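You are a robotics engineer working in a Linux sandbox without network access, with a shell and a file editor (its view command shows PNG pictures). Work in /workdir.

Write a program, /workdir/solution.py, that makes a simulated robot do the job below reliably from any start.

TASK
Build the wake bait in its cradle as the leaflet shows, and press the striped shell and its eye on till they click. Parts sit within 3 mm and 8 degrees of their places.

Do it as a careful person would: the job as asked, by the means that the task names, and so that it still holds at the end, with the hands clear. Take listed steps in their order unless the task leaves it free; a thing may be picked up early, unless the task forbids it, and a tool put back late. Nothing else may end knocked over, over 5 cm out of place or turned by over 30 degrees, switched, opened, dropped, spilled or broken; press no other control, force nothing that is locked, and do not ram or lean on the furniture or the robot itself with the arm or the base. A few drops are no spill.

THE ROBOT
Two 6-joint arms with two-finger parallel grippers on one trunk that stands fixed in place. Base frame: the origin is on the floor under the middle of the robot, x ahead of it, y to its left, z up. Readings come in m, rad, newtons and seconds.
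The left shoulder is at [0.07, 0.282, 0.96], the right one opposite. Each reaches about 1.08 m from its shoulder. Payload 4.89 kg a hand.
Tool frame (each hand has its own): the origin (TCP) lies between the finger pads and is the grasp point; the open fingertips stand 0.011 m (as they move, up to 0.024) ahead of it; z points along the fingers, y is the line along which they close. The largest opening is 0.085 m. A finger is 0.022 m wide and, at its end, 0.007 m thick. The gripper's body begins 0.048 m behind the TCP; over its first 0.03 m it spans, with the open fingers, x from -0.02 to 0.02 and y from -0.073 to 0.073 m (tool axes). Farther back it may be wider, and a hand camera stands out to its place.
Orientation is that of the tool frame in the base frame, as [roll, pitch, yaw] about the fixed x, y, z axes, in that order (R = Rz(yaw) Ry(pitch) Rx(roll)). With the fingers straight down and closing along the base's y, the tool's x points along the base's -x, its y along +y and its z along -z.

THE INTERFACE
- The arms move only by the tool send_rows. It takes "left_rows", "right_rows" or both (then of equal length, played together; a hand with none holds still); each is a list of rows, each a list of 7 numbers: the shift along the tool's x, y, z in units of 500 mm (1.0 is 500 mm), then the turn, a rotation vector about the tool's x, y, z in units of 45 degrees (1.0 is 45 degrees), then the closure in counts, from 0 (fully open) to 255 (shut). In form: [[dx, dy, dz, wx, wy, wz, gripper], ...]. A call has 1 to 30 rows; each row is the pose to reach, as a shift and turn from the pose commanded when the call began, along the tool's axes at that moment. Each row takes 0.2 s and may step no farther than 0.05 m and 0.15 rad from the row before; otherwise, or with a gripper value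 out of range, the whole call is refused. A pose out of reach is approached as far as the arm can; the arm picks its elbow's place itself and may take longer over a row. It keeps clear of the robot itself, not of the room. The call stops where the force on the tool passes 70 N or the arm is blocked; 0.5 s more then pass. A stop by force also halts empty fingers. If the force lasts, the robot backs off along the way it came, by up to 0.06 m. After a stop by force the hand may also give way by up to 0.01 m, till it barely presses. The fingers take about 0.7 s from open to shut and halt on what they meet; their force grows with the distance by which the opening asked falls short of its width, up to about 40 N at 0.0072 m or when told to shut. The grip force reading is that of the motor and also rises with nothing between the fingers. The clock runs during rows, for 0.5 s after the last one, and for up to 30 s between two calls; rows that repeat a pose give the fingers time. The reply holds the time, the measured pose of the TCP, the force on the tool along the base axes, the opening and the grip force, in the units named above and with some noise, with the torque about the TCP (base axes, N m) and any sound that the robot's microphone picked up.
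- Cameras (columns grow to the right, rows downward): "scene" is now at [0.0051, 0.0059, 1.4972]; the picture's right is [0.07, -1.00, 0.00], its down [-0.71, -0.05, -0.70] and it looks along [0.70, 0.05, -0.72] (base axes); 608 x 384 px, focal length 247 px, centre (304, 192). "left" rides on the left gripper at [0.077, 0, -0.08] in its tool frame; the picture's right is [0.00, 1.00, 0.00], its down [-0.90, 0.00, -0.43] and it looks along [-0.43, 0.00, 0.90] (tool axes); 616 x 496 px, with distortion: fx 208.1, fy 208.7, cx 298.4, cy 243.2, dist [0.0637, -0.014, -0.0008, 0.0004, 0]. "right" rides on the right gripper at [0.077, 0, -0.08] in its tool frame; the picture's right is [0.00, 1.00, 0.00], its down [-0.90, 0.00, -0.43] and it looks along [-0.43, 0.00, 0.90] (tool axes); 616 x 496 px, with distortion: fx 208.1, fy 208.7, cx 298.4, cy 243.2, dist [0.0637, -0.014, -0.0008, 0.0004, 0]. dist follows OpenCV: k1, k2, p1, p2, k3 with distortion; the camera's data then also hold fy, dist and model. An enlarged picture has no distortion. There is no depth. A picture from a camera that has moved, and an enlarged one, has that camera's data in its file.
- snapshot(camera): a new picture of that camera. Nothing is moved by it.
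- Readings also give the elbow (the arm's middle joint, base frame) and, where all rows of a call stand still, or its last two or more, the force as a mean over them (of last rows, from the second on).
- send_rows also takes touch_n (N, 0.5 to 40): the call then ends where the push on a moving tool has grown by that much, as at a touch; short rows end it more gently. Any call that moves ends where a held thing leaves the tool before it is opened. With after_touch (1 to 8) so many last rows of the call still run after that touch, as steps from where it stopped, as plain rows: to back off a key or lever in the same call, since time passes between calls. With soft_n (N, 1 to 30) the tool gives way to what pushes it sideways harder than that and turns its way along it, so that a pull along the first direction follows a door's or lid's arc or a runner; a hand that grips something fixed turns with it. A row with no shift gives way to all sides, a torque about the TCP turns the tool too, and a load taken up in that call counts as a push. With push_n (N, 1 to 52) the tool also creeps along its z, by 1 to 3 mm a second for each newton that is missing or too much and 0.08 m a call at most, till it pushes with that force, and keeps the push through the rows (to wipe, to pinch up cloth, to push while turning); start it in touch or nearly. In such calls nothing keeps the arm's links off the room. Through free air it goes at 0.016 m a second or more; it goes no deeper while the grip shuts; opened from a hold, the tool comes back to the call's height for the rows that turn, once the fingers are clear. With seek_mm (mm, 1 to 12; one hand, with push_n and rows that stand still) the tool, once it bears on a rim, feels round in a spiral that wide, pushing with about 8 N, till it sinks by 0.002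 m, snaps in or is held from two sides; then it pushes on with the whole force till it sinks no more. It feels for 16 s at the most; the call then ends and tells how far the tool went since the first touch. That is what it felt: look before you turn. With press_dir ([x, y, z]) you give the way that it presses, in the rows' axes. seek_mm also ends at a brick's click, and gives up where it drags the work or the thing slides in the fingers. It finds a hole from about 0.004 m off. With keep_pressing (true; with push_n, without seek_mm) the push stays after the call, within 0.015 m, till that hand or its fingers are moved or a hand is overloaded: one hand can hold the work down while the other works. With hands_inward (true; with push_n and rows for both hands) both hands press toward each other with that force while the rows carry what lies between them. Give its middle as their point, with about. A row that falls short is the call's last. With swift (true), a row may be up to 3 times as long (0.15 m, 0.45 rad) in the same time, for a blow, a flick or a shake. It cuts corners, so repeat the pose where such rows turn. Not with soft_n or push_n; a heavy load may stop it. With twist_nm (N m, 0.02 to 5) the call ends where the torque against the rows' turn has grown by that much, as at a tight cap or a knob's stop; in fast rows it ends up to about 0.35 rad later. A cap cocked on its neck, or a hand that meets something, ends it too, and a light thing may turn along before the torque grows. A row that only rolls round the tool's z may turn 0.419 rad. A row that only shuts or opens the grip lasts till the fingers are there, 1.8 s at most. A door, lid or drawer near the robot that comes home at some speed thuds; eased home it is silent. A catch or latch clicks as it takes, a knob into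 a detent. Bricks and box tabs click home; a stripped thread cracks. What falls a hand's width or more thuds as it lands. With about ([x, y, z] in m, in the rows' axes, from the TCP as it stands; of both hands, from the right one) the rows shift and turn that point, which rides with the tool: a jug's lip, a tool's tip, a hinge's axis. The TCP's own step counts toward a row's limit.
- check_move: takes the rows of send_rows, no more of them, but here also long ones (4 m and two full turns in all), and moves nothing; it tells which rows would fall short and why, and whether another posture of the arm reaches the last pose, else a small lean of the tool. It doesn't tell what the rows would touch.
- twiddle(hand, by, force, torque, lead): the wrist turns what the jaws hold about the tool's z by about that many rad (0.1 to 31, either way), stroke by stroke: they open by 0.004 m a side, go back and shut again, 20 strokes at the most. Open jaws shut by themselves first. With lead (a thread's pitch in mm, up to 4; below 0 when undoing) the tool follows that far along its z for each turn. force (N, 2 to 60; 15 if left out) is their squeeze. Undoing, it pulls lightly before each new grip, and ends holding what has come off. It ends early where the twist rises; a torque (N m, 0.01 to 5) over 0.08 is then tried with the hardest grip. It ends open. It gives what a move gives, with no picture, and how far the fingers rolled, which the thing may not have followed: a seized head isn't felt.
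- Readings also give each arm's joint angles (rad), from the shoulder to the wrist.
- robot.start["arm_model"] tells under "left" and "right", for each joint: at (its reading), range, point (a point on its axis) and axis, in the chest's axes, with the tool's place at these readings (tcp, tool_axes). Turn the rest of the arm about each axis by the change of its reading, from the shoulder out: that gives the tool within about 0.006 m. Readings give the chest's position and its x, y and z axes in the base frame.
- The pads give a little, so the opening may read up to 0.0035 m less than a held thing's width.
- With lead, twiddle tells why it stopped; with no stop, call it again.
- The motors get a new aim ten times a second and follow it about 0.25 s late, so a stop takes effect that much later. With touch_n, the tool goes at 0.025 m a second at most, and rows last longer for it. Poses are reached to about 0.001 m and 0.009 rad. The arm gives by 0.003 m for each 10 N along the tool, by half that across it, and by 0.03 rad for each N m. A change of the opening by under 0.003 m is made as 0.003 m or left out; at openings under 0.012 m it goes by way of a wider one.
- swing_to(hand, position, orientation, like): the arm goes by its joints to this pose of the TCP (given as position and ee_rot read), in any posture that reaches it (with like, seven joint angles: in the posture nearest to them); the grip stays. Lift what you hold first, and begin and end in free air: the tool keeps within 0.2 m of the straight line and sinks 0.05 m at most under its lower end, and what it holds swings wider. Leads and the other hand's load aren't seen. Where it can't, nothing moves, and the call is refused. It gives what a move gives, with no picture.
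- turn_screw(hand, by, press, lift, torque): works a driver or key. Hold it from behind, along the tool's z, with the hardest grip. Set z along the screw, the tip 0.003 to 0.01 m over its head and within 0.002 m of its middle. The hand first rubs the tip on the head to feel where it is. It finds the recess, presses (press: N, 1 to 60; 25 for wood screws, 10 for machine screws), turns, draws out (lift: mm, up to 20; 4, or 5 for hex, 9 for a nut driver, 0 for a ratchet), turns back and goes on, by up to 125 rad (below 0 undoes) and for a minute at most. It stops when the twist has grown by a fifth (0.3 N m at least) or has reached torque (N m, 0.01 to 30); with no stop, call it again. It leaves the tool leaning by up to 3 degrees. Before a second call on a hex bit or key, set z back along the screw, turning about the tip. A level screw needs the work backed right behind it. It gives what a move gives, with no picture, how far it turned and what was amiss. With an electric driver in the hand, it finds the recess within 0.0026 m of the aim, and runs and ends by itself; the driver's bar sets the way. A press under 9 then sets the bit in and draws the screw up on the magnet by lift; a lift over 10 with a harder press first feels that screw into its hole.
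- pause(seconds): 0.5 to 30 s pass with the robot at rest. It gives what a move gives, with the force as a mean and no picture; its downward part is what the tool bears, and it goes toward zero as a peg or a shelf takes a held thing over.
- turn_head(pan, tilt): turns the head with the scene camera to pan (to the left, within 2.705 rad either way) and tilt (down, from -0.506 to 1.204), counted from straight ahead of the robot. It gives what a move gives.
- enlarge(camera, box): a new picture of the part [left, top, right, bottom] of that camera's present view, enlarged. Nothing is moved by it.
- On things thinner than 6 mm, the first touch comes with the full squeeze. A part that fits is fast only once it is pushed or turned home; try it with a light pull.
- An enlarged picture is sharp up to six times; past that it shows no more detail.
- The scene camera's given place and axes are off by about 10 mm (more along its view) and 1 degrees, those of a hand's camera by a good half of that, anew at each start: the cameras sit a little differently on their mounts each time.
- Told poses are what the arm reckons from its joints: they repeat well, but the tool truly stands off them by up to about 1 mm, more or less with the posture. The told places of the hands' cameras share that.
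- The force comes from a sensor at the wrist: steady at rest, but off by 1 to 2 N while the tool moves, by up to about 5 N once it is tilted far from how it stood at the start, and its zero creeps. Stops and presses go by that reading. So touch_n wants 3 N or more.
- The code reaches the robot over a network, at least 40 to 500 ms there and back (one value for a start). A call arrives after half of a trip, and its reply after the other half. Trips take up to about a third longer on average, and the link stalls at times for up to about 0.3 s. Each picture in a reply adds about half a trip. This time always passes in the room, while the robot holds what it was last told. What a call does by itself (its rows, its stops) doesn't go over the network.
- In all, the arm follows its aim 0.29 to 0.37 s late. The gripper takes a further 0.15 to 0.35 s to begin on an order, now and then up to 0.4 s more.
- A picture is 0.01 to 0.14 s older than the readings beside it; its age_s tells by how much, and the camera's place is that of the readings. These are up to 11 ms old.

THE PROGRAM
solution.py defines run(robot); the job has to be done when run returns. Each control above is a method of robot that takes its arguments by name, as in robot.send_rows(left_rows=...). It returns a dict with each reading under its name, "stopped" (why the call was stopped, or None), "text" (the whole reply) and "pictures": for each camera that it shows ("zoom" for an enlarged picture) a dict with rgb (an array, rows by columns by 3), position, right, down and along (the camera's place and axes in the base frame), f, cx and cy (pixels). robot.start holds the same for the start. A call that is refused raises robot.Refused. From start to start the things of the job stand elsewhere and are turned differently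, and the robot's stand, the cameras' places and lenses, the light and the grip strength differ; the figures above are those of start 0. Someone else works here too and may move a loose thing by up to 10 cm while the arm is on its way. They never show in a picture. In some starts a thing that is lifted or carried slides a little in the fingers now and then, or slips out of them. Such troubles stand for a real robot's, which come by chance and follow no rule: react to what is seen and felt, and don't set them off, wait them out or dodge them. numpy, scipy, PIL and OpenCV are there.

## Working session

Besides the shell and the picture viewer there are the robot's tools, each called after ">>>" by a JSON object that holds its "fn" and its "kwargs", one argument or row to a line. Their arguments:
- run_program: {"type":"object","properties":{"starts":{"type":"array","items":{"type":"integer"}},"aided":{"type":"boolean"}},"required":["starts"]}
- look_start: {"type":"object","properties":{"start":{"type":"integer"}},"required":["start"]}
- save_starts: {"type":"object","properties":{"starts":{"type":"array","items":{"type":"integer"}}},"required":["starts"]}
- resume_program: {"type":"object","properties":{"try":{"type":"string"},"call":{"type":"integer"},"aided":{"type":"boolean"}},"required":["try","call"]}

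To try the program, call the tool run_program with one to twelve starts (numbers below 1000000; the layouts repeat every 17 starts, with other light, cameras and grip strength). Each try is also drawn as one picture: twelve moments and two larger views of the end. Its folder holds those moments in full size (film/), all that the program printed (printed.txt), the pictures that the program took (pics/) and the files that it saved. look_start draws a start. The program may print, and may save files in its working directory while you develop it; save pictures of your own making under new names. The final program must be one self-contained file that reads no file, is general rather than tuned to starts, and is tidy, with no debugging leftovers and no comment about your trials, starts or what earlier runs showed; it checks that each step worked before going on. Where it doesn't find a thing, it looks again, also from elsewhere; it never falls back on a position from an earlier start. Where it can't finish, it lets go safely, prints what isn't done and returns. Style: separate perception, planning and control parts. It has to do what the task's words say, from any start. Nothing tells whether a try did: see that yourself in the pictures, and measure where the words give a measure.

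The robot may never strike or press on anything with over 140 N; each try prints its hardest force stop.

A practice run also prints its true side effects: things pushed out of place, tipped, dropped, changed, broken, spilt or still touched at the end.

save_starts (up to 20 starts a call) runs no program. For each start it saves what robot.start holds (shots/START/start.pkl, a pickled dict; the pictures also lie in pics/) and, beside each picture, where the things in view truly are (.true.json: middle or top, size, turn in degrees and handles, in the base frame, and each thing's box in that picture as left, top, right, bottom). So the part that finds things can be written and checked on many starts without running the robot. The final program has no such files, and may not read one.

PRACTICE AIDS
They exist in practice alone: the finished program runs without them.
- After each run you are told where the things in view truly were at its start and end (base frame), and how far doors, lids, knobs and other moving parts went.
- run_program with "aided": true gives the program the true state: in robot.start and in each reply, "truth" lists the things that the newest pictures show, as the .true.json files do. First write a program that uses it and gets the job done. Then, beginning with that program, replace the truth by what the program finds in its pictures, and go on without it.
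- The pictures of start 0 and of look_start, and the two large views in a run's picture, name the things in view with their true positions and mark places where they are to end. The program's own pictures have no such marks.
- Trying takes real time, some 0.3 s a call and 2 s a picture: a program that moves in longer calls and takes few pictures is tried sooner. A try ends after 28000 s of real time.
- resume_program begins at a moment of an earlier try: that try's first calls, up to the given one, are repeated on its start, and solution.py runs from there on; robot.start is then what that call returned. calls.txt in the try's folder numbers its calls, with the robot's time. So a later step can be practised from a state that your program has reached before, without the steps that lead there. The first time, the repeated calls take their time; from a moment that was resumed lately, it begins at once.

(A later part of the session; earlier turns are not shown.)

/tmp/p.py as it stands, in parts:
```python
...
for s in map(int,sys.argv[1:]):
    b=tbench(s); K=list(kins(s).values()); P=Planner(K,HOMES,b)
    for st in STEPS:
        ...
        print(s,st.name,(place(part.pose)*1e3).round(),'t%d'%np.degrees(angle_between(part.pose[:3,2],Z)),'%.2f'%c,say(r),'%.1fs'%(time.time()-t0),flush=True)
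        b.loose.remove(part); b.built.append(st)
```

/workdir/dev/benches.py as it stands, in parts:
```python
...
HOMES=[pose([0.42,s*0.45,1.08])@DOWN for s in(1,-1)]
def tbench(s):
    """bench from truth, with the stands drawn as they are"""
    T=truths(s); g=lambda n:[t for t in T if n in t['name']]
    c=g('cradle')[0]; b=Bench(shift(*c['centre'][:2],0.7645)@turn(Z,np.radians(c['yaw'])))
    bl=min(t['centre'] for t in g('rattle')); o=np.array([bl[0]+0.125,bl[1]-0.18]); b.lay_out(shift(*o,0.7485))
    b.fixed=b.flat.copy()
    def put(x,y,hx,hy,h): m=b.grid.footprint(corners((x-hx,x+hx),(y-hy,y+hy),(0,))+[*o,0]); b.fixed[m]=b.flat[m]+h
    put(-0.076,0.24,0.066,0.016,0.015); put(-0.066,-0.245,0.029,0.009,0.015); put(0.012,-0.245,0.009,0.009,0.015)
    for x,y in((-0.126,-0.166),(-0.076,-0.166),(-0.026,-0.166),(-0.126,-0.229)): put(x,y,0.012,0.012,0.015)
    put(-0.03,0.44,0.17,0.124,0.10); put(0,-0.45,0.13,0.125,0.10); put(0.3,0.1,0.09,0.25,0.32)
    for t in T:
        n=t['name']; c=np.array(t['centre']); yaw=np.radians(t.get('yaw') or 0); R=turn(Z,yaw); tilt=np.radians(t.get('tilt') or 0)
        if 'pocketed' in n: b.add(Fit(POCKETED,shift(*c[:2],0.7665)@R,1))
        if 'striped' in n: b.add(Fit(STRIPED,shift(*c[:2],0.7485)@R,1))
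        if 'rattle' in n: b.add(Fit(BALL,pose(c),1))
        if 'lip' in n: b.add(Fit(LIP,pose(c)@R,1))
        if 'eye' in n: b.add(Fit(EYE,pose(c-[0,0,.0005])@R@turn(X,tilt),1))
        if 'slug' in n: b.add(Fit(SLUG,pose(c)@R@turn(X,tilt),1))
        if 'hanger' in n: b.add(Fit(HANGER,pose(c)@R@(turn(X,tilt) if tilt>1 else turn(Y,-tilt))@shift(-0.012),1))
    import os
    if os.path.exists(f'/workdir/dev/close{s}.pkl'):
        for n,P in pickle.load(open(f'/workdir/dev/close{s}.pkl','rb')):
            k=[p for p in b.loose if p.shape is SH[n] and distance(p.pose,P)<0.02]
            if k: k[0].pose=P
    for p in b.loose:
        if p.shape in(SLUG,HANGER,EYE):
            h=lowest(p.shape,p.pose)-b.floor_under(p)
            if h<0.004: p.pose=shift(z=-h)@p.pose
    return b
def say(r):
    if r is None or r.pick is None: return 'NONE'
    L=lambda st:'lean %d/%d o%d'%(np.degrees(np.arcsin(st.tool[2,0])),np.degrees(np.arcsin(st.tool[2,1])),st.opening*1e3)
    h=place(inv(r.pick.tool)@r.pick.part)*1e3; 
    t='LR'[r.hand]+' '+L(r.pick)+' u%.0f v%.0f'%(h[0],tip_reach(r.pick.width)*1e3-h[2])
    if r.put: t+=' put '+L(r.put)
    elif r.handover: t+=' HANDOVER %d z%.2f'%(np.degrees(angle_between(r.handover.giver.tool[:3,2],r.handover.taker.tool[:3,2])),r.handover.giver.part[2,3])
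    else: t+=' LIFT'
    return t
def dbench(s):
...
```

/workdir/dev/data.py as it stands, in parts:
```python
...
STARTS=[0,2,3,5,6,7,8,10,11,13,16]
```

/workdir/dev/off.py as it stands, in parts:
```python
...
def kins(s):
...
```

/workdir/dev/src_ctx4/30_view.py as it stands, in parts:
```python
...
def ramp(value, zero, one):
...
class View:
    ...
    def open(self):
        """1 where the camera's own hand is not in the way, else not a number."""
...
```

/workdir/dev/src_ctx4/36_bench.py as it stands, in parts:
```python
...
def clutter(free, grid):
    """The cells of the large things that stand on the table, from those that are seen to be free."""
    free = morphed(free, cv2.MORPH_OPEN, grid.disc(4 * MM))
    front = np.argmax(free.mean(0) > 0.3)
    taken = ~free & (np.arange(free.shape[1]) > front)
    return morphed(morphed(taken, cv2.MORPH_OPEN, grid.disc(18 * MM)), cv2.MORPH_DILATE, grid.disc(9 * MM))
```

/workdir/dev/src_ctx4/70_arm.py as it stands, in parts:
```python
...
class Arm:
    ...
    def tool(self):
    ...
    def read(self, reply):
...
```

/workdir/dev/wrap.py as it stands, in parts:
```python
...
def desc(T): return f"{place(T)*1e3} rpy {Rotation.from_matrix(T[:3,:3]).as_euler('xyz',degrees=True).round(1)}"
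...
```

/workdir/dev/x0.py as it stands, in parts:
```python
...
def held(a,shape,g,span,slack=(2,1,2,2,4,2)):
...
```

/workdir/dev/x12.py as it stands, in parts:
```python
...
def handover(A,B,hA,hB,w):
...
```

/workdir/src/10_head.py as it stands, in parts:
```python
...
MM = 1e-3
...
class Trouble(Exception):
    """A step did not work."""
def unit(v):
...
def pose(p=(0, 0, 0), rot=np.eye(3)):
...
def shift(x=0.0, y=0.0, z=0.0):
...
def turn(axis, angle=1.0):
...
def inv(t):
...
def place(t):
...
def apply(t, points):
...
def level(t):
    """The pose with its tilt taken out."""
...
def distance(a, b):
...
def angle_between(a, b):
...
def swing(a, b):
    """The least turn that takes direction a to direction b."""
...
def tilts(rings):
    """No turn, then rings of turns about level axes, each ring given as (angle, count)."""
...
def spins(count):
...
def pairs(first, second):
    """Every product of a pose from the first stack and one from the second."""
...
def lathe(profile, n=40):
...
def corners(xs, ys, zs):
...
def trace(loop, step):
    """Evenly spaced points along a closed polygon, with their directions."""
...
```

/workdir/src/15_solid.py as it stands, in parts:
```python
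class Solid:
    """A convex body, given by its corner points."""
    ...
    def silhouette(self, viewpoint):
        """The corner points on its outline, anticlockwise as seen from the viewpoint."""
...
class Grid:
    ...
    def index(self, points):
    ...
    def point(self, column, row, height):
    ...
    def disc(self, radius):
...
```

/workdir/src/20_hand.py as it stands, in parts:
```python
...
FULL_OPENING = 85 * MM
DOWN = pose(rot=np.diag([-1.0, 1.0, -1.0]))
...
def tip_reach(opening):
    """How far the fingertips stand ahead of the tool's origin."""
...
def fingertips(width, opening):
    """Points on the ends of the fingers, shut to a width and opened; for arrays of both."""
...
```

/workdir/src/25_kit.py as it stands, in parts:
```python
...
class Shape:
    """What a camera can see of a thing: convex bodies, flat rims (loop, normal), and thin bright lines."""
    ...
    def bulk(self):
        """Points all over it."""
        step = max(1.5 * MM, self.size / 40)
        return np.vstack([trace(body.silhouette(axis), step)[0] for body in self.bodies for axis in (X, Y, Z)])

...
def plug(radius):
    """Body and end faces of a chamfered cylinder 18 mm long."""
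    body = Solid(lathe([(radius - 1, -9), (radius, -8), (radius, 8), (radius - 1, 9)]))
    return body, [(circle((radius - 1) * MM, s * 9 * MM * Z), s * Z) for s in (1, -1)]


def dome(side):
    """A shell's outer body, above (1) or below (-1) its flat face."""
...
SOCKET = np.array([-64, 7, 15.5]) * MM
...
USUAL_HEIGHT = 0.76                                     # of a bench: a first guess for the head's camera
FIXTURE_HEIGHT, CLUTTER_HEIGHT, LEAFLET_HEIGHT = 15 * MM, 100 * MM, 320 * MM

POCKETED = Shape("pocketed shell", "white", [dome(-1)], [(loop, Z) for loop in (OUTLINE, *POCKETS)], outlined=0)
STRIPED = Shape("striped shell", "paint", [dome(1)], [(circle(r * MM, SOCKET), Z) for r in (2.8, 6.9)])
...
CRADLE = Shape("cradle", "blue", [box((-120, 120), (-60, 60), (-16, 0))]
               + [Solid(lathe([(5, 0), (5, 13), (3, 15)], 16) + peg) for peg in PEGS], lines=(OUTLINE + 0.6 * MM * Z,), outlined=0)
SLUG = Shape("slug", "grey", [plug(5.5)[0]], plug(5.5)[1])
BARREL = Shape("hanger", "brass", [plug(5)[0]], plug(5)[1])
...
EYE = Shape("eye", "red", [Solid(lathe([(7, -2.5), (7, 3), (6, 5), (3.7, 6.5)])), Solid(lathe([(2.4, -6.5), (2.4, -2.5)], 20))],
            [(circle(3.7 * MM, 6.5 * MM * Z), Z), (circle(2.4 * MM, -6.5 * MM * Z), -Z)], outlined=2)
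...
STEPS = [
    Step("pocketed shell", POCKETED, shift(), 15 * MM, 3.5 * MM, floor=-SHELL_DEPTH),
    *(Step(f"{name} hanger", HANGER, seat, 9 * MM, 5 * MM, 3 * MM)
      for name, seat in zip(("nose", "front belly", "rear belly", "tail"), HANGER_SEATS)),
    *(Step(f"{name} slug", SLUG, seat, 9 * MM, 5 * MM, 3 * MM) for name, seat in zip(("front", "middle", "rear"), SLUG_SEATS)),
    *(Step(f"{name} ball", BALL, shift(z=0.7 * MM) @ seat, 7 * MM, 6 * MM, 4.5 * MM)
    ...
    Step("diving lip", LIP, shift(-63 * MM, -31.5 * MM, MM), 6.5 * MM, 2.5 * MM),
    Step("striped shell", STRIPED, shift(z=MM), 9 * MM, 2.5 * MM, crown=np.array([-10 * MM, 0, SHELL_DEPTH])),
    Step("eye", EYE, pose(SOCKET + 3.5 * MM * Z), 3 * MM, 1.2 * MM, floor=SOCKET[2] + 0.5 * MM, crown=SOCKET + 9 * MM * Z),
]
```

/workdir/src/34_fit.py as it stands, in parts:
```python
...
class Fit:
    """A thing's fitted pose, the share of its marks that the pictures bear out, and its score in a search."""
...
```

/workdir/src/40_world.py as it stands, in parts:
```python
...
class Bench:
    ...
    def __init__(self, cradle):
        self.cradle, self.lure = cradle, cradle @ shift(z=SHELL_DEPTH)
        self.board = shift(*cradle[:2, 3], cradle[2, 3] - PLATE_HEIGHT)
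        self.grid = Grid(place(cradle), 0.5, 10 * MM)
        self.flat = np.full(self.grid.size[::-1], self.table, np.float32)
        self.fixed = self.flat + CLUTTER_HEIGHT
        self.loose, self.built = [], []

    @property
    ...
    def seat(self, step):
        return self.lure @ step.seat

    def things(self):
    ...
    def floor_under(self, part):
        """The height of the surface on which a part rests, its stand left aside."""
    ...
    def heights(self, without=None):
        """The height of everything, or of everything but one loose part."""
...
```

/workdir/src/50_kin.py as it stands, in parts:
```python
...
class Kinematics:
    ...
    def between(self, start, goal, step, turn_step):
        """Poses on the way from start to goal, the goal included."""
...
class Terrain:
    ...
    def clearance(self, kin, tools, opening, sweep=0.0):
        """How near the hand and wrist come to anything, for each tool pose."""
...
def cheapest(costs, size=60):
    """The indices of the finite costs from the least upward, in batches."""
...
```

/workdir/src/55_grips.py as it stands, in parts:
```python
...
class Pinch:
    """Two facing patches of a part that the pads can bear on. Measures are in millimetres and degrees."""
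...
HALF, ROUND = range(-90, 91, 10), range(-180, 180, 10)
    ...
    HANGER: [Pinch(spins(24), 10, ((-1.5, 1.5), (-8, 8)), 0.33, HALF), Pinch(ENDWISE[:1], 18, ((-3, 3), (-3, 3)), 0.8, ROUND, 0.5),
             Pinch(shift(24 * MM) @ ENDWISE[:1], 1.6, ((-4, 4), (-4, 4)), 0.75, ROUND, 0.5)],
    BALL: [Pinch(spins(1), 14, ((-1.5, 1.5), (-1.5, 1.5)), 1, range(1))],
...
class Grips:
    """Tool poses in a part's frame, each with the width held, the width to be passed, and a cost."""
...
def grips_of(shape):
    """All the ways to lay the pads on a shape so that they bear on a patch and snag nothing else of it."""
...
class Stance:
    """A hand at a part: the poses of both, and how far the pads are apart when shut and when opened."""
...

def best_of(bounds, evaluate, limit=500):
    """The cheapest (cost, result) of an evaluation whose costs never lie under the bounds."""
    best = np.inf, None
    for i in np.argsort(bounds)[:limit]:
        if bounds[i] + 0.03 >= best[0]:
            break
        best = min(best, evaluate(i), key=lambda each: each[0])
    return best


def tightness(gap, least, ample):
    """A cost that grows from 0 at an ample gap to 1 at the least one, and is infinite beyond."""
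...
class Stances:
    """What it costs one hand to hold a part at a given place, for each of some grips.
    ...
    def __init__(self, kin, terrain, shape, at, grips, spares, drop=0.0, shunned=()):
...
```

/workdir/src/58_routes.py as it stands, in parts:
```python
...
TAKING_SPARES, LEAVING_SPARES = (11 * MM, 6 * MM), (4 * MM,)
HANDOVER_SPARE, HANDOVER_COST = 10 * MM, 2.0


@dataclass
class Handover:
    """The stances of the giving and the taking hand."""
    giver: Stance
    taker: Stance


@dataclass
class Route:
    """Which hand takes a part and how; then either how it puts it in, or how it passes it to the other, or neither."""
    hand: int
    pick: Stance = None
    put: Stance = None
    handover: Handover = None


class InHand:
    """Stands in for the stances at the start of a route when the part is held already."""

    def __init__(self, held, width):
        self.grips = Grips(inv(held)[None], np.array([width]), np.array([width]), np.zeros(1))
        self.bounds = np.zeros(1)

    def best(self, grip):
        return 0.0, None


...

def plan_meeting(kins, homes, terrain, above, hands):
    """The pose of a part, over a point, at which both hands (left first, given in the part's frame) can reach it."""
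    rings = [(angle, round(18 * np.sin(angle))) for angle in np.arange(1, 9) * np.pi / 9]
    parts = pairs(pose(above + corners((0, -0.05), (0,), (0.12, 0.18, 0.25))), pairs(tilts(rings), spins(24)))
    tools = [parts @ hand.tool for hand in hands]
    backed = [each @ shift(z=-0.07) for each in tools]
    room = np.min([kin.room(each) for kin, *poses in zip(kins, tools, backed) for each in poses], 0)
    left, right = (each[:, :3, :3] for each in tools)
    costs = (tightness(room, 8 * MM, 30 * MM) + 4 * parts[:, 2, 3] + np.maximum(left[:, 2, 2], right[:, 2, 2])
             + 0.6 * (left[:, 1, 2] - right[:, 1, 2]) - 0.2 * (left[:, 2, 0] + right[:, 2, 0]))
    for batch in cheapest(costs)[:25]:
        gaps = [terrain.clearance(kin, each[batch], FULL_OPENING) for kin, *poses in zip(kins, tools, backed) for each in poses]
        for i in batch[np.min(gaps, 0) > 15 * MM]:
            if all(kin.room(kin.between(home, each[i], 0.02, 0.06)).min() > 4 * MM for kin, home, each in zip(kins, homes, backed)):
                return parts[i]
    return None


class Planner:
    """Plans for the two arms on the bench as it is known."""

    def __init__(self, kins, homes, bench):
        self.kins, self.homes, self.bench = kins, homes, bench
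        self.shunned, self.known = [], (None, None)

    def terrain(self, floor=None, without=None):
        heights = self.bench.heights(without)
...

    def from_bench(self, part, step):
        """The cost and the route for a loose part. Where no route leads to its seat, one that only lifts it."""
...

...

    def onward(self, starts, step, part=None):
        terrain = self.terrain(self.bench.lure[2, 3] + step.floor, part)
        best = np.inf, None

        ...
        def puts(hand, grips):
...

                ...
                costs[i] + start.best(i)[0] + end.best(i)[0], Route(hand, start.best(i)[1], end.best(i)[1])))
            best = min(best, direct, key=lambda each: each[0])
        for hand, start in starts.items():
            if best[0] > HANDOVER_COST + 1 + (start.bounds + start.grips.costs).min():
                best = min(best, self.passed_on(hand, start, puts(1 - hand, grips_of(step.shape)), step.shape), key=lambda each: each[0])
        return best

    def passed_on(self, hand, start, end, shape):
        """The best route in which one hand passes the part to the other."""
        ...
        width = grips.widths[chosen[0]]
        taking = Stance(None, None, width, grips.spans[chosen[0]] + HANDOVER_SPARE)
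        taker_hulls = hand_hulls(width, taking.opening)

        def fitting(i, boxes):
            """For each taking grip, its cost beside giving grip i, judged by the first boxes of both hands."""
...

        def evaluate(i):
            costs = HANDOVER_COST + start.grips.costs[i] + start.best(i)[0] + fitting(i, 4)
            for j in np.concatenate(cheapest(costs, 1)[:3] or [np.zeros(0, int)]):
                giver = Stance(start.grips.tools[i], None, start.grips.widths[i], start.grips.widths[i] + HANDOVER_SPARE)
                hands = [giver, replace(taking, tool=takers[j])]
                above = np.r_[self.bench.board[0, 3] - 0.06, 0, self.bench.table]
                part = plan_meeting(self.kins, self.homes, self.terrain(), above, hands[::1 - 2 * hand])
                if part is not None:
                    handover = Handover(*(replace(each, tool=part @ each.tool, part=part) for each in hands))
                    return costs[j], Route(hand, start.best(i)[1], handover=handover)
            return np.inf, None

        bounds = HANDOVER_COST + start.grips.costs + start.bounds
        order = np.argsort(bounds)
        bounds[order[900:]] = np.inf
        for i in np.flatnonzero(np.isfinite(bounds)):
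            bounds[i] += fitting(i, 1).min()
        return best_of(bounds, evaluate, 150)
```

View /tmp/m.png

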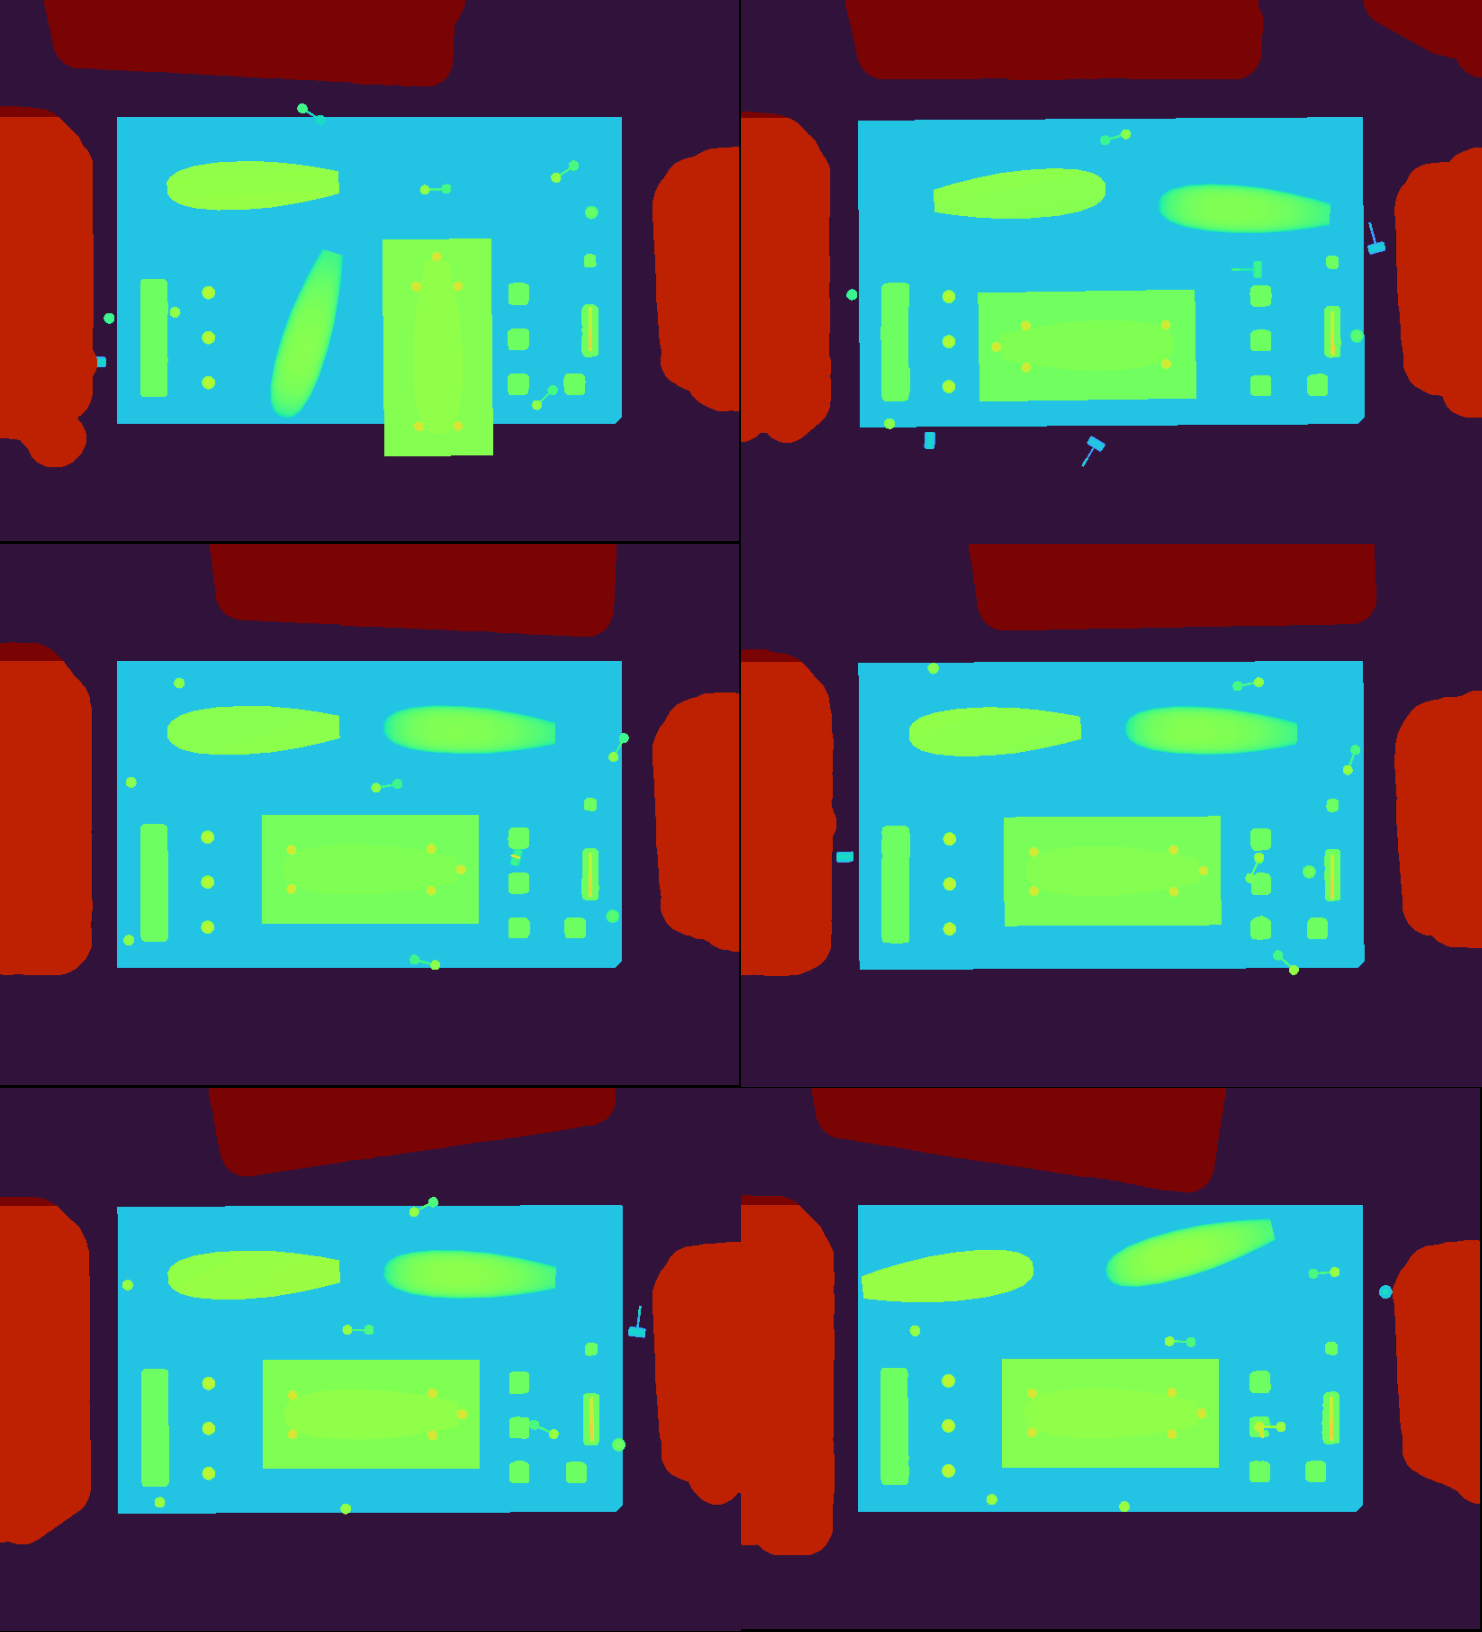

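```bash
cd /workdir; python3 - <<'E'
def sub(path,a,b):
    s=open(path).read(); assert s.count(a)==1,(path,a,s.count(a)); open(path,'w').write(s.replace(a,b))
sub('src/25_kit.py','15 * MM, 100 * MM, 320 * MM','15 * MM, 85 * MM, 320 * MM')
sub('src/25_kit.py','''        return np.vstack([trace(body.silhouette(axis), step)[0] for body in self.bodies for axis in (X, Y, Z)])''','''        loops = [body.silhouette(axis) for body in self.bodies for axis in (X, Y, Z)]
        return np.vstack([trace(loop, step)[0] for loop in loops] + [loop for loop in loops if len(loop) < 9])''')
sub('src/36_bench.py','cv2.MORPH_DILATE, grid.disc(9 * MM))','cv2.MORPH_DILATE, grid.disc(2 * MM))')
E
sed -i 's/0.124,0.10)/0.124,0.085)/; s/0.125,0.10)/0.125,0.085)/; s/put(0,-0.45,/put(0,-0.447,/' dev/benches.py
(python3 dev/mkbench.py 0 2 3 5 6 7 & python3 dev/mkbench.py 8 10 11 13 16; wait)
cat > /tmp/q.py <<'E'
exec(open('/workdir/dev/benches.py').read())
b=tbench(10); K=list(kins(10).values()); P=Planner(K,HOMES,b)
terrain=P.terrain()
for ang in (180,160,140,120,90):
  for spin in (0,90,180):
    g=Stance(DOWN@shift(z=-0.028),None,.01,.02); t=Stance(turn(Y,np.radians(ang))@turn(Z,np.radians(spin))@DOWN@shift(z=-0.026),None,.01,.02); hands=[g,t]
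    rings = [(angle, round(18 * np.sin(angle))) for angle in np.arange(1, 9) * np.pi / 9]
    out=[]
    for x in (0.6,0.66,0.72,0.8):
     for z in (0.9,0.99):
      parts = pairs(pose(corners((x,), (0,), (z,))), pairs(tilts(rings), spins(24)))
      tools = [parts @ hand.tool for hand in hands]
      backed = [each @ shift(z=-0.07) for each in tools]
      room = np.min([kin.room(each) for kin, *poses in zip(K, tools, backed) for each in poses], 0)
      ok=np.flatnonzero(room>0.008)
      if len(ok): ok=ok[np.min([terrain.clearance(kin, each[ok], FULL_OPENING) for kin, *poses in zip(K, tools, backed) for each in poses],0)>.015]
      n=sum(all(kin.room(kin.between(home, each[i], 0.02, 0.06)).min() > 4 * MM for kin, home, each in zip(K, HOMES, backed)) for i in ok)
      out.append(f'{(room>.008).sum()}/{len(ok)}/{n}')
    print(ang,spin,*out)
E
python3 /tmp/q.py
```

```text
180 0 430/14/0 514/90/23 253/0/0 252/0/0 84/0/0 84/0/0 44/0/0 0/0/0
180 90 420/13/0 504/86/22 247/0/0 246/0/0 82/0/0 82/0/0 42/0/0 0/0/0
180 180 420/13/0 504/86/22 247/0/0 246/0/0 82/0/0 82/0/0 42/0/0 0/0/0
160 0 371/11/0 415/42/7 223/4/3 210/8/1 79/0/0 75/0/0 17/0/0 8/0/0
160 90 377/12/0 419/47/10 226/5/4 209/11/1 83/0/0 78/0/0 18/0/0 10/0/0
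160 180 365/11/0 409/44/10 220/4/3 203/9/0 81/0/0 74/0/0 16/0/0 9/0/0
140 0 353/20/5 385/53/21 202/12/8 205/19/8 97/3/3 84/6/6 33/0/0 35/0/0
140 90 367/23/6 397/57/23 213/14/10 216/22/10 107/3/3 95/6/6 35/0/0 39/0/0
140 180 353/22/6 382/53/22 201/13/10 203/20/9 95/3/3 83/4/4 31/0/0 33/0/0
120 0 342/47/29 369/74/41 216/35/30 233/49/32 138/18/18 131/24/24 67/6/6 66/6/6
120 90 366/50/29 391/79/41 233/38/31 249/51/32 154/18/18 145/24/24 75/6/6 74/6/6
120 180 353/45/26 376/72/36 222/34/27 234/45/28 141/16/16 135/22/22 69/6/6 65/5/5
90 0 371/122/93 372/156/103 304/110/101 303/130/100 243/76/76 221/94/94 153/43/43 151/62/62
90 90 399/132/101 402/172/116 330/118/109 328/139/108 265/80/80 241/98/98 167/43/43 161/62/62
90 180 383/126/95 382/166/110 314/110/101 310/129/98 248/73/73 226/89/89 158/39/39 152/56/56
```

```bash
cd /workdir; python3 - <<'E'
def sub(path,a,b):
    s=open(path).read(); assert s.count(a)==1,(path,a,s.count(a)); open(path,'w').write(s.replace(a,b))
s=open('src/58_routes.py').read()
i=s.index('def plan_meeting'); j=s.index('class Planner')
s=s[:i]+'''def plan_meeting(kins, homes, terrain, board, grips):
    """A pose for a part, over the board if it can be, at which both hands reach their grips (the left one first)."""
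    turns = pairs(tilts([(angle, round(22 * np.sin(angle))) for angle in np.arange(1, 11) * np.pi / 11]), spins(24))
    for x in np.arange(board[0, 3] - 0.08, 0.5, -0.05):
        parts = pairs(pose(corners((x,), (0, -0.12, 0.12), board[2, 3] + np.array([0.12, 0.19, 0.26]))), turns)
        left, right = parts @ grips[0], parts @ grips[1]
        poses = [(kin, tools @ shift(z=-back)) for back in (BACK_OFF, 0) for kin, tools in zip(kins, (left, right))]
        costs = (tightness(np.min([kin.room(tools) for kin, tools in poses], 0), 9 * MM, 30 * MM) + 4 * parts[:, 2, 3]
                 + np.maximum(left[:, 2, 2], right[:, 2, 2]) + 0.6 * (left[:, 1, 2] - right[:, 1, 2]) + abs(parts[:, 1, 3]))
        for batch in cheapest(costs)[:10]:
            for i in batch[np.min([terrain.clearance(kin, tools[batch], FULL_OPENING) for kin, tools in poses], 0) > 15 * MM]:
                if all(kin.room(kin.between(home, tools[i], 0.02, 0.06)).min() > 5 * MM for home, (kin, tools) in zip(homes, poses)):
                    return parts[i]
    raise Trouble("the hands cannot meet")


'''+s[j:]
i=s.index('        def evaluate(i):')
s=s[:i]+'''        def evaluate(i):
            costs = HANDOVER_COST + start.grips.costs[i] + start.best(i)[0] + fitting(i, 4)
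            giving = Stance(start.grips.tools[i], np.eye(4), start.grips.widths[i], start.grips.widths[i] + HANDOVER_SPARE)
            return costs.min(), Route(hand, start.best(i)[1], handover=(giving, replace(taking, tool=takers[costs.argmin()])))

        bounds = HANDOVER_COST + start.grips.costs + start.bounds
        bounds[np.argsort(bounds)[1200:]] = np.inf
        for i in np.flatnonzero(np.isfinite(bounds)):
            bounds[i] += fitting(i, 1).min()
        return best_of(bounds, evaluate)

    def meeting(self, route):
        """The stances of the giving and the taking hand in the air."""
        grips = [stance.tool for stance in route.handover][::1 - 2 * route.hand]
        part = plan_meeting(self.kins, self.homes, self.terrain(), self.bench.board, grips)
        return [replace(stance, tool=part @ stance.tool, part=part) for stance in route.handover]


'''
s=s.replace('Stance(None, None, width','Stance(None, np.eye(4), width')
s=s.replace('''@dataclass
class Handover:
    """The stances of the giving and the taking hand."""
    giver: Stance
    taker: Stance


''','').replace('    handover: Handover = None','    handover: tuple = None      # the stances of the giving and the taking hand in the part\'s frame')
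s=s.replace('HANDOVER_SPARE, HANDOVER_COST = 10 * MM, 2.0','HANDOVER_SPARE, BACK_OFF, HANDOVER_COST = 10 * MM, 60 * MM, 2.0')
open('src/58_routes.py','w').write(s)
s=open('dev/benches.py').read()
s=s.replace("t+=' HANDOVER %d z%.2f'%(np.degrees(angle_between(r.handover.giver.tool[:3,2],r.handover.taker.tool[:3,2])),r.handover.giver.part[2,3])","t+=' HANDOVER %d w%.0f'%(np.degrees(angle_between(r.handover[0].tool[:3,2],r.handover[1].tool[:3,2])),r.pick.width*1e3)")
open('dev/benches.py','w').write(s)
s=open('/tmp/p.py').read()
s=s.replace('b=tbench(s)','b=dbench(s) if s in STARTS else tbench(s)').replace("say(r),","say(r),place(P.meeting(r)[0].part).round(2) if r and r.handover else '',")
open('/tmp/p.py','w').write(s)
E
cat > /tmp/pp.sh <<'E'
(python3 /tmp/p.py 0 1 2 4 5 6 7 8 9 > /tmp/o1 2>&1 &  python3 /tmp/p.py 3 10 11 12 13 14 15 16 > /tmp/o2 2>&1; wait); cat /tmp/o1 /tmp/o2 | awk '{c=0; for(i=1;i<=NF;i++) if($i ~ /^t[0-9]+$/) c=$(i+1); if (c>2.4||c=="inf"||c==0) print}'
E
bash /tmp/pp.sh
```

```text
pocketed shell 13752 0.1; striped shell 15624 0.1; slug 2204 0.0; hanger 26592 0.1; ball 21 0.0; eye 1910 0.0; lip 11506 0.0; 
0 tail hanger [976. 101. 750.] t2 4.01 L lean -18/-2 o20 u10 v-2 HANDOVER 160 w10 [0.72 0.12 1.01] 1.2s
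0 rear slug [694. 329. 746.] t90 14.33 L lean 10/1 o22 u8 v1 LIFT  2.1s
4 tail hanger [ 724. -178.  758.] t9 2.50 L lean 20/2 o20 u-10 v-1 put lean 29/0 o14  0.7s
4 striped shell [958. -95. 748.] t0 inf NONE  0.2s
5 striped shell [942. -36. 749.] t0 3.90 R lean 23/0 o62 u-3 v-4 put lean 24/0 o55  0.2s
5 eye [ 727. -129.  756.] t89 12.28 L lean 0/0 o25 u-3 v2 LIFT  0.5s
6 front belly hanger [ 799. -138.  754.] t91 3.45 L lean 22/1 o12 u-8 v-19 HANDOVER 90 w2 [0.77 0.   0.87] 0.5s
6 striped shell [940. -86. 749.] t0 2.62 R lean 11/0 o61 u14 v-6 put lean 12/0 o54  0.2s
7 tail hanger [602. -26. 745.] t90 4.34 L lean 0/-1 o20 u-14 v3 HANDOVER 90 w10 [0.72 0.   0.87] 0.8s
7 middle slug [602. 296. 746.] t90 6.51 R lean 39/-2 o22 u-3 v-1 HANDOVER 110 w11 [0.72 0.   0.87] 3.2s
8 tail hanger [995. -38. 758.] t0 3.59 R lean 29/0 o20 u-10 v-2 HANDOVER 150 w10 [ 0.77 -0.12  0.94] 0.5s
8 middle slug [801. 421. 745.] t89 13.31 L lean 19/5 o22 u-3 v1 LIFT  0.8s
8 striped shell [941.  15. 748.] t0 inf NONE  0.2s
9 rear slug [861. 368. 746.] t89 7.18 L lean 20/0 o22 u-10 v3 HANDOVER 90 w11 [0.77 0.   0.87] 1.2s
9 striped shell [941. -35. 748.] t0 4.22 R lean 24/0 o62 u-3 v-4 put lean 24/0 o55  0.2s
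pocketed shell 13752 0.1; striped shell 15624 0.1; slug 2204 0.0; hanger 26592 0.2; ball 21 0.0; eye 1910 0.0; lip 11506 0.0; 
3 nose hanger [ 825. -270.  745.] t90 inf NONE  0.3s
3 front belly hanger [ 801. -138.  754.] t89 3.65 L lean 1/0 o12 u-27 v3 HANDOVER 90 w2 [0.72 0.   0.87] 0.6s
3 tail hanger [607.  41. 745.] t89 3.64 L lean 0/0 o12 u-27 v3 HANDOVER 90 w2 [0.72 0.   0.87] 0.5s
3 front slug [611. 226. 746.] t90 3.33 L lean 0/2 o22 u-12 v3 HANDOVER 90 w11 [0.72 0.   0.87] 1.1s
Traceback (most recent call last):
  File "/tmp/p.py", line 9, in <module>
    print(s,st.name,(place(part.pose)*1e3).round(),'t%d'%np.degrees(angle_between(part.pose[:3,2],Z)),'%.2f'%c,say(r),place(P.meeting(r)[0].part).round(2) if r and r.handover else '','%.1fs'%(time.time()-t0),flush=True)
                                                                                                                            ~~~~~~~~~^^^
  File "<string>", line 1394, in meeting
  File "<string>", line 1305, in plan_meeting
Trouble: the hands cannot meet
```

```bash
cd /workdir; cat > /tmp/q.py <<'E'
exec(open('/workdir/dev/benches.py').read())
b=dbench(5); K=list(kins(5).values()); P=Planner(K,HOMES,b); part=[p for p in b.loose if p.shape is EYE][0]; g=grips_of(EYE)
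st=Stances(K[1],P.terrain(b.floor_under(part),part),EYE,part.pose,g,TAKING_SPARES)
m=g.widths<0.006; print(m.sum(),np.isfinite(st.bounds[m]).sum())
for i in np.flatnonzero(m)[np.argsort((st.bounds+g.costs)[m])[:5]]: print(desc(g.tools[i]),g.costs[i],st.bounds[i],st.best(i)[0])
b.built=STEPS[:-1]; b.loose=[part]
e=Stances(K[0],P.terrain(b.lure[2,3]+STEPS[-1].floor,part),EYE,b.seat(STEPS[-1]),g,LEAVING_SPARES)
for i in np.argsort((e.bounds+g.costs))[:8]: print(desc(g.tools[i]),g.costs[i],e.bounds[i],e.best(i)[0])
E
python3 /tmp/q.py
```

```text
46 0
[ -0.      0.    -28.586] rpy [0. 0. 0.] 2.7378231137008466 inf inf
[ -0.      0.    -27.586] rpy [0. 0. 0.] 0.8047619047619048 inf inf
[ -3.      0.    -28.586] rpy [0. 0. 0.] 2.8428231137008466 inf inf
[ -3.      0.    -27.586] rpy [0. 0. 0.] 0.9097619047619048 inf inf
[  3.      0.    -28.586] rpy [0. 0. 0.] 2.8428231137008466 inf inf
[ 0.     0.    22.291] rpy [180.   0. 180.] 0.11904761904761905 0.36112948960302405 0.36112948960302405
[ 0.     0.    23.291] rpy [180.   0. 180.] 0.47126549639032556 0.03201617371193172 0.03201617371193172
[-3.     0.    22.291] rpy [180.   0. 180.] 0.22404761904761905 0.3374999999999995 0.3374999999999995
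[ 3.     0.    22.291] rpy [180.   0. 180.] 0.22404761904761905 0.3374999999999995 0.3374999999999995
[ 3.     0.    23.291] rpy [180.   0. 180.] 0.5762654963903255 0.009374999999999842 0.009374999999999842
[-3.     0.    23.291] rpy [180.   0. 180.] 0.5762654963903255 0.009374999999999842 0.009374999999999842
[-6.     0.    22.291] rpy [180.   0. 180.] 0.32904761904761903 0.3374999999999995 0.3374999999999995
[ 6.     0.    22.291] rpy [180.   0. 180.] 0.32904761904761903 0.3374999999999995 0.3374999999999995
```

```bash
cd /workdir; python3 - <<'E'
def sub(path,a,b):
    s=open(path).read(); assert s.count(a)==1,(path,a,s.count(a)); open(path,'w').write(s.replace(a,b))
sub('src/55_grips.py','''0.75, ROUND, 0.5)],''','''0.75, ROUND, 0.5),
             Pinch(shift(12 * MM) @ spins(4)[1:2], 34, ((-1.5, 1.5), (-2.5, 2.5)), 0.9, ROUND, 1)],''')
sub('src/25_kit.py','''STRIPED, shift(z=MM), 9''','''STRIPED, shift(), 9''')
sub('src/25_kit.py','''pose(SOCKET + 3.5 * MM * Z)''','''pose(SOCKET + 2.5 * MM * Z)''')
sub('src/25_kit.py','''SLUG = Shape(''','''PLATE = Shape("cradle", "blue", CRADLE.solids[:1], [(corners((-0.12, 0.12), (-0.06, 0.06), (0,))[[0, 2, 3, 1]], Z)], outlined=0)
EYE_SOCKET = Shape("socket", "paint", [Solid(lathe([(7, -1), (7, 0)]) + SOCKET)], STRIPED.rims, outlined=0)
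SLUG = Shape(''')
sub('src/25_kit.py','''9 * MM * Z),
]
''','''9 * MM * Z),
]
LOWER_SHELL, UPPER_SHELL = (step for step in STEPS if step.shape in (POCKETED, STRIPED))
''')
sub('src/40_world.py','''        self.loose, self.built = [], []
''','''        self.loose, self.built, self.clicked = [], [], []
''')
sub('src/40_world.py','''        return self.lure @ step.seat
''','''        """Where a part rests in the lure; one that has still to be pressed home stands a little proud."""
        return self.lure @ shift(z=MM * (step.crown is not None and step not in self.clicked)) @ step.seat

    def pending(self):
        return [step for step in STEPS if step not in (self.built if step.crown is None else self.clicked)]
''')
s=open('src/58_routes.py').read()
s=s.replace("for batch in cheapest(costs)[:10]:","for batch in cheapest(costs):")
s=s.replace('BACK_OFF, HANDOVER_COST = 10 * MM, 60 * MM, 2.0','BACK_OFF = 10 * MM, 60 * MM\nHANDOVER_COST, DETOUR_COST = 2.5, 1.5')
s=s.replace('''    """Which hand takes a part and how; then either how it puts it in, or how it passes it to the other, or neither."""''','''    """Which hand takes a part and how; then how it puts it in or passes it on. With neither, it sets it aside."""''')
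i=s.index('    def from_bench'); j=s.index('    def onward')
s=s[:i]+'''    def picks(self, part, without):
        terrain, grips = self.terrain(self.bench.floor_under(part), without), grips_of(part.shape)
        return {hand: Stances(kin, terrain, part.shape, part.pose, grips, TAKING_SPARES, 0, self.shunned)
                for hand, kin in enumerate(self.kins)}

    def from_bench(self, part, step):
        """The cost and the best route for a loose part."""
        starts = self.picks(part, part)
        best = self.onward(starts, step, part)
        cost, lift = cheaper(*(best_of(start.bounds + start.grips.costs, lambda i: (
            start.best(i)[0] + start.grips.costs[i], Route(hand, start.best(i)[1]))) for hand, start in starts.items()))
        if cost + DETOUR_COST + 0.5 < best[0]:
            load = Load(part.shape, inv(lift.pick.tool) @ lift.pick.part, lift.pick.width)
            best = cheaper(best, (cost + self.detour(lift.hand, lift.pick.tool, load, step, part), lift))
        return best

    def from_hand(self, hand, tool, load, step):
        """The best route for a part that is held."""
        best = self.onward({hand: InHand(load)}, step)
        if best[0] > DETOUR_COST + 0.5:
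            best = cheaper((self.detour(hand, tool, load, step), Route(hand)), best)
        return best[1]

    def detour(self, hand, tool, load, step, part=None):
        """What it costs to set a part down in the open and to take it from there."""
        stance = self.aside(hand, tool, load, part)
        if stance is None:
            return np.inf
        return DETOUR_COST + min(self.onward(self.picks(Fit(load.shape, stance.part, 1), part), step, part)[0], 12)

'''+s[j:]
s=s.replace('best = min(best, direct, key=lambda each: each[0])','best = cheaper(best, direct)')
s=s.replace('best = min(best, self.passed_on(hand, start, puts(1 - hand, grips_of(step.shape)), step.shape), key=lambda each: each[0])','best = cheaper(best, self.passed_on(hand, start, puts(1 - hand, grips_of(step.shape)), step.shape))')
s=s.replace('''    def __init__(self, held, width):
        self.grips = Grips(inv(held)[None], np.array([width]), np.array([width]), np.zeros(1))''','''    def __init__(self, load):
        self.grips = Grips(inv(load.held)[None], np.array([load.width]), np.array([load.width]), np.zeros(1))''')
s=s.replace('''class InHand:''','''@dataclass
class Load:
    """A part in a hand: its pose in the tool's frame, its width between the pads, and the tries made to put it in."""
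    shape: Shape
    held: np.ndarray
    width: float
    tries: int = 0


class InHand:''')
s=s.rstrip('\n')+'''

    def openness(self, points, without):
        """How far points lie from the nearest thing on the board, or from its edge."""
        bare = abs(self.bench.heights(without) - self.bench.board[2, 3]) < MM
        return cv2.distanceTransform(bare.astype(np.uint8), cv2.DIST_L2, 5)[self.bench.grid.index(points)] * self.bench.grid.cell

    def aside(self, hand, tool, load, without=None):
        """The stance in which a hand sets its load down on a clear spot of the board, or None."""
        kin, board, opening = self.kins[hand], self.bench.board, load.width + 6 * MM
        if angle_between(tool[:3, 2], -Z) > Stances.STEEPEST + 0.05:
            tool = swing(tool[:3, 2], -Z) @ tool
        tool, bulk = pose(rot=tool[:3, :3]), apply(load.held, load.shape.bulk)
        depth = min(apply(tool, bulk)[:, 2].min(), apply(tool, fingertips(load.width, opening))[:, 2].min())
        spots = apply(board, corners(np.linspace(-0.15, 0.15, 21), np.linspace(-0.255, 0.255, 35), (-depth,)))
        tools = pairs(pose(spots), spins(16) @ tool)
        parts = tools @ load.held
        upright = np.max([each.room(pose(place(parts) + 0.06 * Z) @ DOWN) for each in self.kins], 0)
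        costs = (3 * tightness(self.openness(apply(tools, bulk[::len(bulk) // 25]), without).min(1), 5 * MM, 40 * MM)
                 + tightness(kin.room(shift(z=0.04) @ tools), 3 * MM, 20 * MM) + 2 * ramp(upright, 0.025, -0.02)
                 + distance(parts, board))
        for shunned in self.shunned:
            costs += 2 * ramp(distance(tools, shunned), 0.1, 0.02)
        terrain = self.terrain(board[2, 3], without)
        for batch in cheapest(costs):
            for i in batch[terrain.clearance(kin, tools[batch], opening) > 4 * MM]:
                return Stance(tools[i], parts[i], load.width, opening)
        return None

    def rake(self, part):
        """The cost, and the hand, its stance behind a part that is too far, and the pull that draws it nearer."""
        floor, bulk, best = self.bench.floor_under(part), apply(part.pose, part.shape.bulk), (np.inf, None)
        opening = 0.07 if part.shape.size > 0.1 else 0.0
        with_part, without_part = self.terrain(floor), self.terrain(floor, part)
        pulls = pairs(level(part.pose) @ spins(24), pose(np.outer([0.02, 0.03, 0.04, 0.05], X)))
        moves = place(pulls) - place(part.pose)
        room_left = self.openness(bulk[::4] + moves[:, None], part).min(1)
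        pull_costs = (2 * tightness(room_left, 3 * MM, 25 * MM) + 30 * (0.05 - np.linalg.norm(moves, axis=1))
                      + 4 * abs(unit(moves) @ part.pose[:3, 0]) * (opening > 0))
        leans = pairs(turn(Y, np.radians(np.arange(15, 56, 5))), spins(2) @ DOWN)
        for (hand, kin), pull, move, cost in ((arm, *each) for arm in enumerate(self.kins) for each in zip(pulls, moves, pull_costs)):
            nearing = unit(move) @ unit((kin.base - place(part.pose)) * [1, 1, 0])
            if nearing < 0.6 or cost >= best[0]:
                continue
            tools = pose(rot=pull[:3, :3]) @ leans
            tips = apply(tools, fingertips(opening, opening))
            low = tips[np.arange(len(tips)), tips[..., 2].argmin(1)]
            along = np.outer(low @ unit(move), unit(move))
            far_side = place(part.pose) + unit(move) * ((bulk - place(part.pose)) @ unit(move)).min()
            tools = pose(np.c_[(far_side - along)[:, :2], floor + 3 * MM - low[:, 2]]) @ tools
            tools = pairs(pose(np.outer(np.arange(4, 30, 3) * -MM, unit(move))), tools)
            costs = cost + 1 - nearing + tightness(kin.room(shift(z=0.03) @ tools), 2 * MM, 15 * MM) + angle_between(tools[:, :3, 2], -Z)
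            for batch in cheapest(costs):
                gaps = with_part.clearance(kin, tools[batch], opening)
                for i, gap in zip(batch[gaps > 3 * MM], gaps[gaps > 3 * MM]):
                    way = move + unit(move) * gap
                    if costs[i] < best[0] and without_part.clearance(kin, pose(np.linspace(0, way, 6)) @ tools[i], opening).min() > 2 * MM:
                        best = costs[i], (hand, Stance(tools[i], part.pose, opening, opening), way)
        return best

    def pressing(self, point):
        """The hand, and the pose in which its shut fingertips stand on a point."""
        tools = pose(point) @ pairs(tilts(((0.1, 8), (0.2, 8), (0.3, 8))), spins(12) @ DOWN @ shift(z=-tip_reach(0)))
        costs = np.array([tightness(kin.room(shift(z=0.03) @ tools), 2 * MM, 15 * MM) + 6 * angle_between(tools[:, :3, 2], -Z)
                          - 0.1 * kin.room(tools) + 0.3 * abs(tools[:, :3, 1] @ self.bench.lure[:3, 0]) for kin in self.kins])
        hand, i = np.unravel_index(costs.argmin(), costs.shape)
        if not np.isfinite(costs.min()):
            raise Trouble("the lure is out of reach")
        return hand, tools[i]


'''
open('src/58_routes.py','w').write(s)
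sub('src/55_grips.py','''def best_of(''','''def cheaper(*options):
    """The first of the cheapest among some pairs of a cost and a result."""
    return min(options, key=lambda option: option[0])


def best_of(''')
sub('src/55_grips.py','best = min(best, evaluate(i), key=lambda each: each[0])','best = cheaper(best, evaluate(i))')
s=open('/tmp/p.py').read()
s=s.replace("        b.loose.remove","        if c>3 and st.shape.size>.1:\n            t0=time.time(); c,k=P.rake(part); print(s,'rake t0 9 cost %.2f'%c,k and (k[0],desc(k[1].tool),k[2]),time.time()-t0)\n        b.loose.remove")
open('/tmp/p.py','w').write(s)
E
bash /tmp/pp.sh
```

```text
pocketed shell 13752 0.1; striped shell 15624 0.1; slug 2204 0.0; hanger 28161 0.2; ball 21 0.0; eye 1910 0.0; lip 11506 0.0; 
0 tail hanger [976. 101. 750.] t2 3.08 L lean 38/1 o20 u-10 v-1 LIFT  1.4s
0 rear slug [694. 329. 746.] t90 7.51 L lean 10/1 o22 u8 v1 LIFT  3.5s
4 tail hanger [ 724. -178.  758.] t9 2.50 L lean 20/2 o20 u-10 v-1 put lean 29/0 o14  0.8s
4 striped shell [958. -95. 748.] t0 inf NONE  0.3s
4 rake t0 9 cost 1.84 (1, '[993.118 -84.93  770.986] rpy [-180.   25. -164.]', array([-0.023, -0.007,  0.   ])) 0.451998233795166
5 striped shell [942. -36. 749.] t0 3.90 R lean 23/0 o62 u-3 v-4 put lean 24/0 o55  0.2s
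5 rake t0 9 cost 0.68 (1, '[978.312 -36.69  771.032] rpy [180.    25.   178.17]', array([-0.054,  0.002,  0.   ])) 0.5035915374755859
5 eye [ 727. -129.  756.] t89 7.17 L lean 0/0 o25 u-3 v2 LIFT  1.7s
6 front belly hanger [ 799. -138.  754.] t91 3.95 L lean 22/1 o12 u-8 v-19 HANDOVER 90 w2 [0.77 0.   0.87] 1.4s
6 striped shell [940. -86. 749.] t0 2.62 R lean 11/0 o61 u14 v-6 put lean 12/0 o54  0.2s
7 tail hanger [602. -26. 745.] t90 4.84 L lean 0/-1 o20 u-14 v3 HANDOVER 90 w10 [0.72 0.   0.87] 1.6s
7 middle slug [602. 296. 746.] t90 7.01 R lean 39/-2 o22 u-3 v-1 HANDOVER 110 w11 [0.72 0.   0.87] 5.0s
8 middle slug [801. 421. 745.] t89 6.99 L lean 19/5 o22 u-3 v1 LIFT  2.1s
8 striped shell [941.  15. 748.] t0 inf NONE  0.3s
8 rake t0 9 cost 0.75 (0, '[975.802  13.479 770.475] rpy [180.    -30.     -1.778]', array([-0.053,  0.002,  0.   ])) 0.5203871726989746
9 rear slug [861. 368. 746.] t89 5.75 L lean 20/0 o22 u-6 v2 LIFT  2.4s
9 striped shell [941. -35. 748.] t0 4.22 R lean 24/0 o62 u-3 v-4 put lean 24/0 o55  0.2s
9 rake t0 9 cost 1.87 (1, '[977.511 -36.275 770.986] rpy [180.  25. 178.]', array([-0.024,  0.001,  0.   ])) 0.3488585948944092
pocketed shell 13752 0.1; striped shell 15624 0.1; slug 2204 0.0; hanger 28161 0.2; ball 21 0.0; eye 1910 0.0; lip 11506 0.0; 
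3 nose hanger [ 825. -270.  745.] t90 inf NONE  0.4s
3 front belly hanger [ 801. -138.  754.] t89 4.15 L lean 1/0 o12 u-27 v3 HANDOVER 90 w2 [0.72 0.   0.87] 1.2s
3 tail hanger [607.  41. 745.] t89 4.14 L lean 0/0 o12 u-27 v3 HANDOVER 90 w2 [0.72 0.   0.87] 1.4s
3 front slug [611. 226. 746.] t90 3.83 L lean 0/2 o22 u-12 v3 HANDOVER 90 w11 [0.72 0.   0.87] 2.4s
10 eye [ 666. -123.  756.] t179 4.26 L lean 0/0 o25 u0 v-3 HANDOVER 180 w5 [0.67 0.12 1.01] 3.5s
11 nose hanger [ 828. -221.  745.] t89 7.69 R lean 19/-2 o45 u-3 v2 LIFT  1.8s
13 front belly hanger [ 724. -143.  755.] t81 6.55 L lean 23/-8 o12 u-26 v-7 HANDOVER 90 w2 [0.72 0.   0.87] 1.6s
13 eye [ 870. -281.  745.] t179 6.25 R lean 9/0 o25 u6 v2 LIFT  2.7s
14 front slug [608. 269. 746.] t89 3.80 L lean 0/0 o22 u-12 v3 HANDOVER 90 w11 [0.72 0.   0.87] 3.5s
14 striped shell [ 938. -111.  748.] t0 4.30 R lean 24/0 o61 u10 v-10 put lean 24/0 o54  0.3s
14 rake t0 9 cost 0.51 (1, '[ 974.483 -112.912  770.986] rpy [180.  25. 177.]', array([-0.054,  0.003,  0.   ])) 0.47667980194091797
15 nose hanger [ 608. -198.  745.] t89 3.83 L lean 0/0 o12 u-24 v3 HANDOVER 90 w2 [0.72 0.   0.87] 1.0s
15 tail hanger [ 616. -231.  753.] t89 4.08 L lean 0/0 o12 u-27 v3 HANDOVER 90 w2 [0.72 0.   0.87] 1.2s
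16 pocketed shell [990. 155. 768.] t0 2.91 L lean 29/-3 o63 u19 v-2 put lean 29/-3 o56  0.3s
16 striped shell [1032. -142.  749.] t1 inf NONE  0.3s
16 rake t0 9 cost 1.64 (1, '[1066.004 -146.895  771.694] rpy [180.    -40.     -7.936]', array([-0.053,  0.007,  0.   ])) 0.2437117099761963
```

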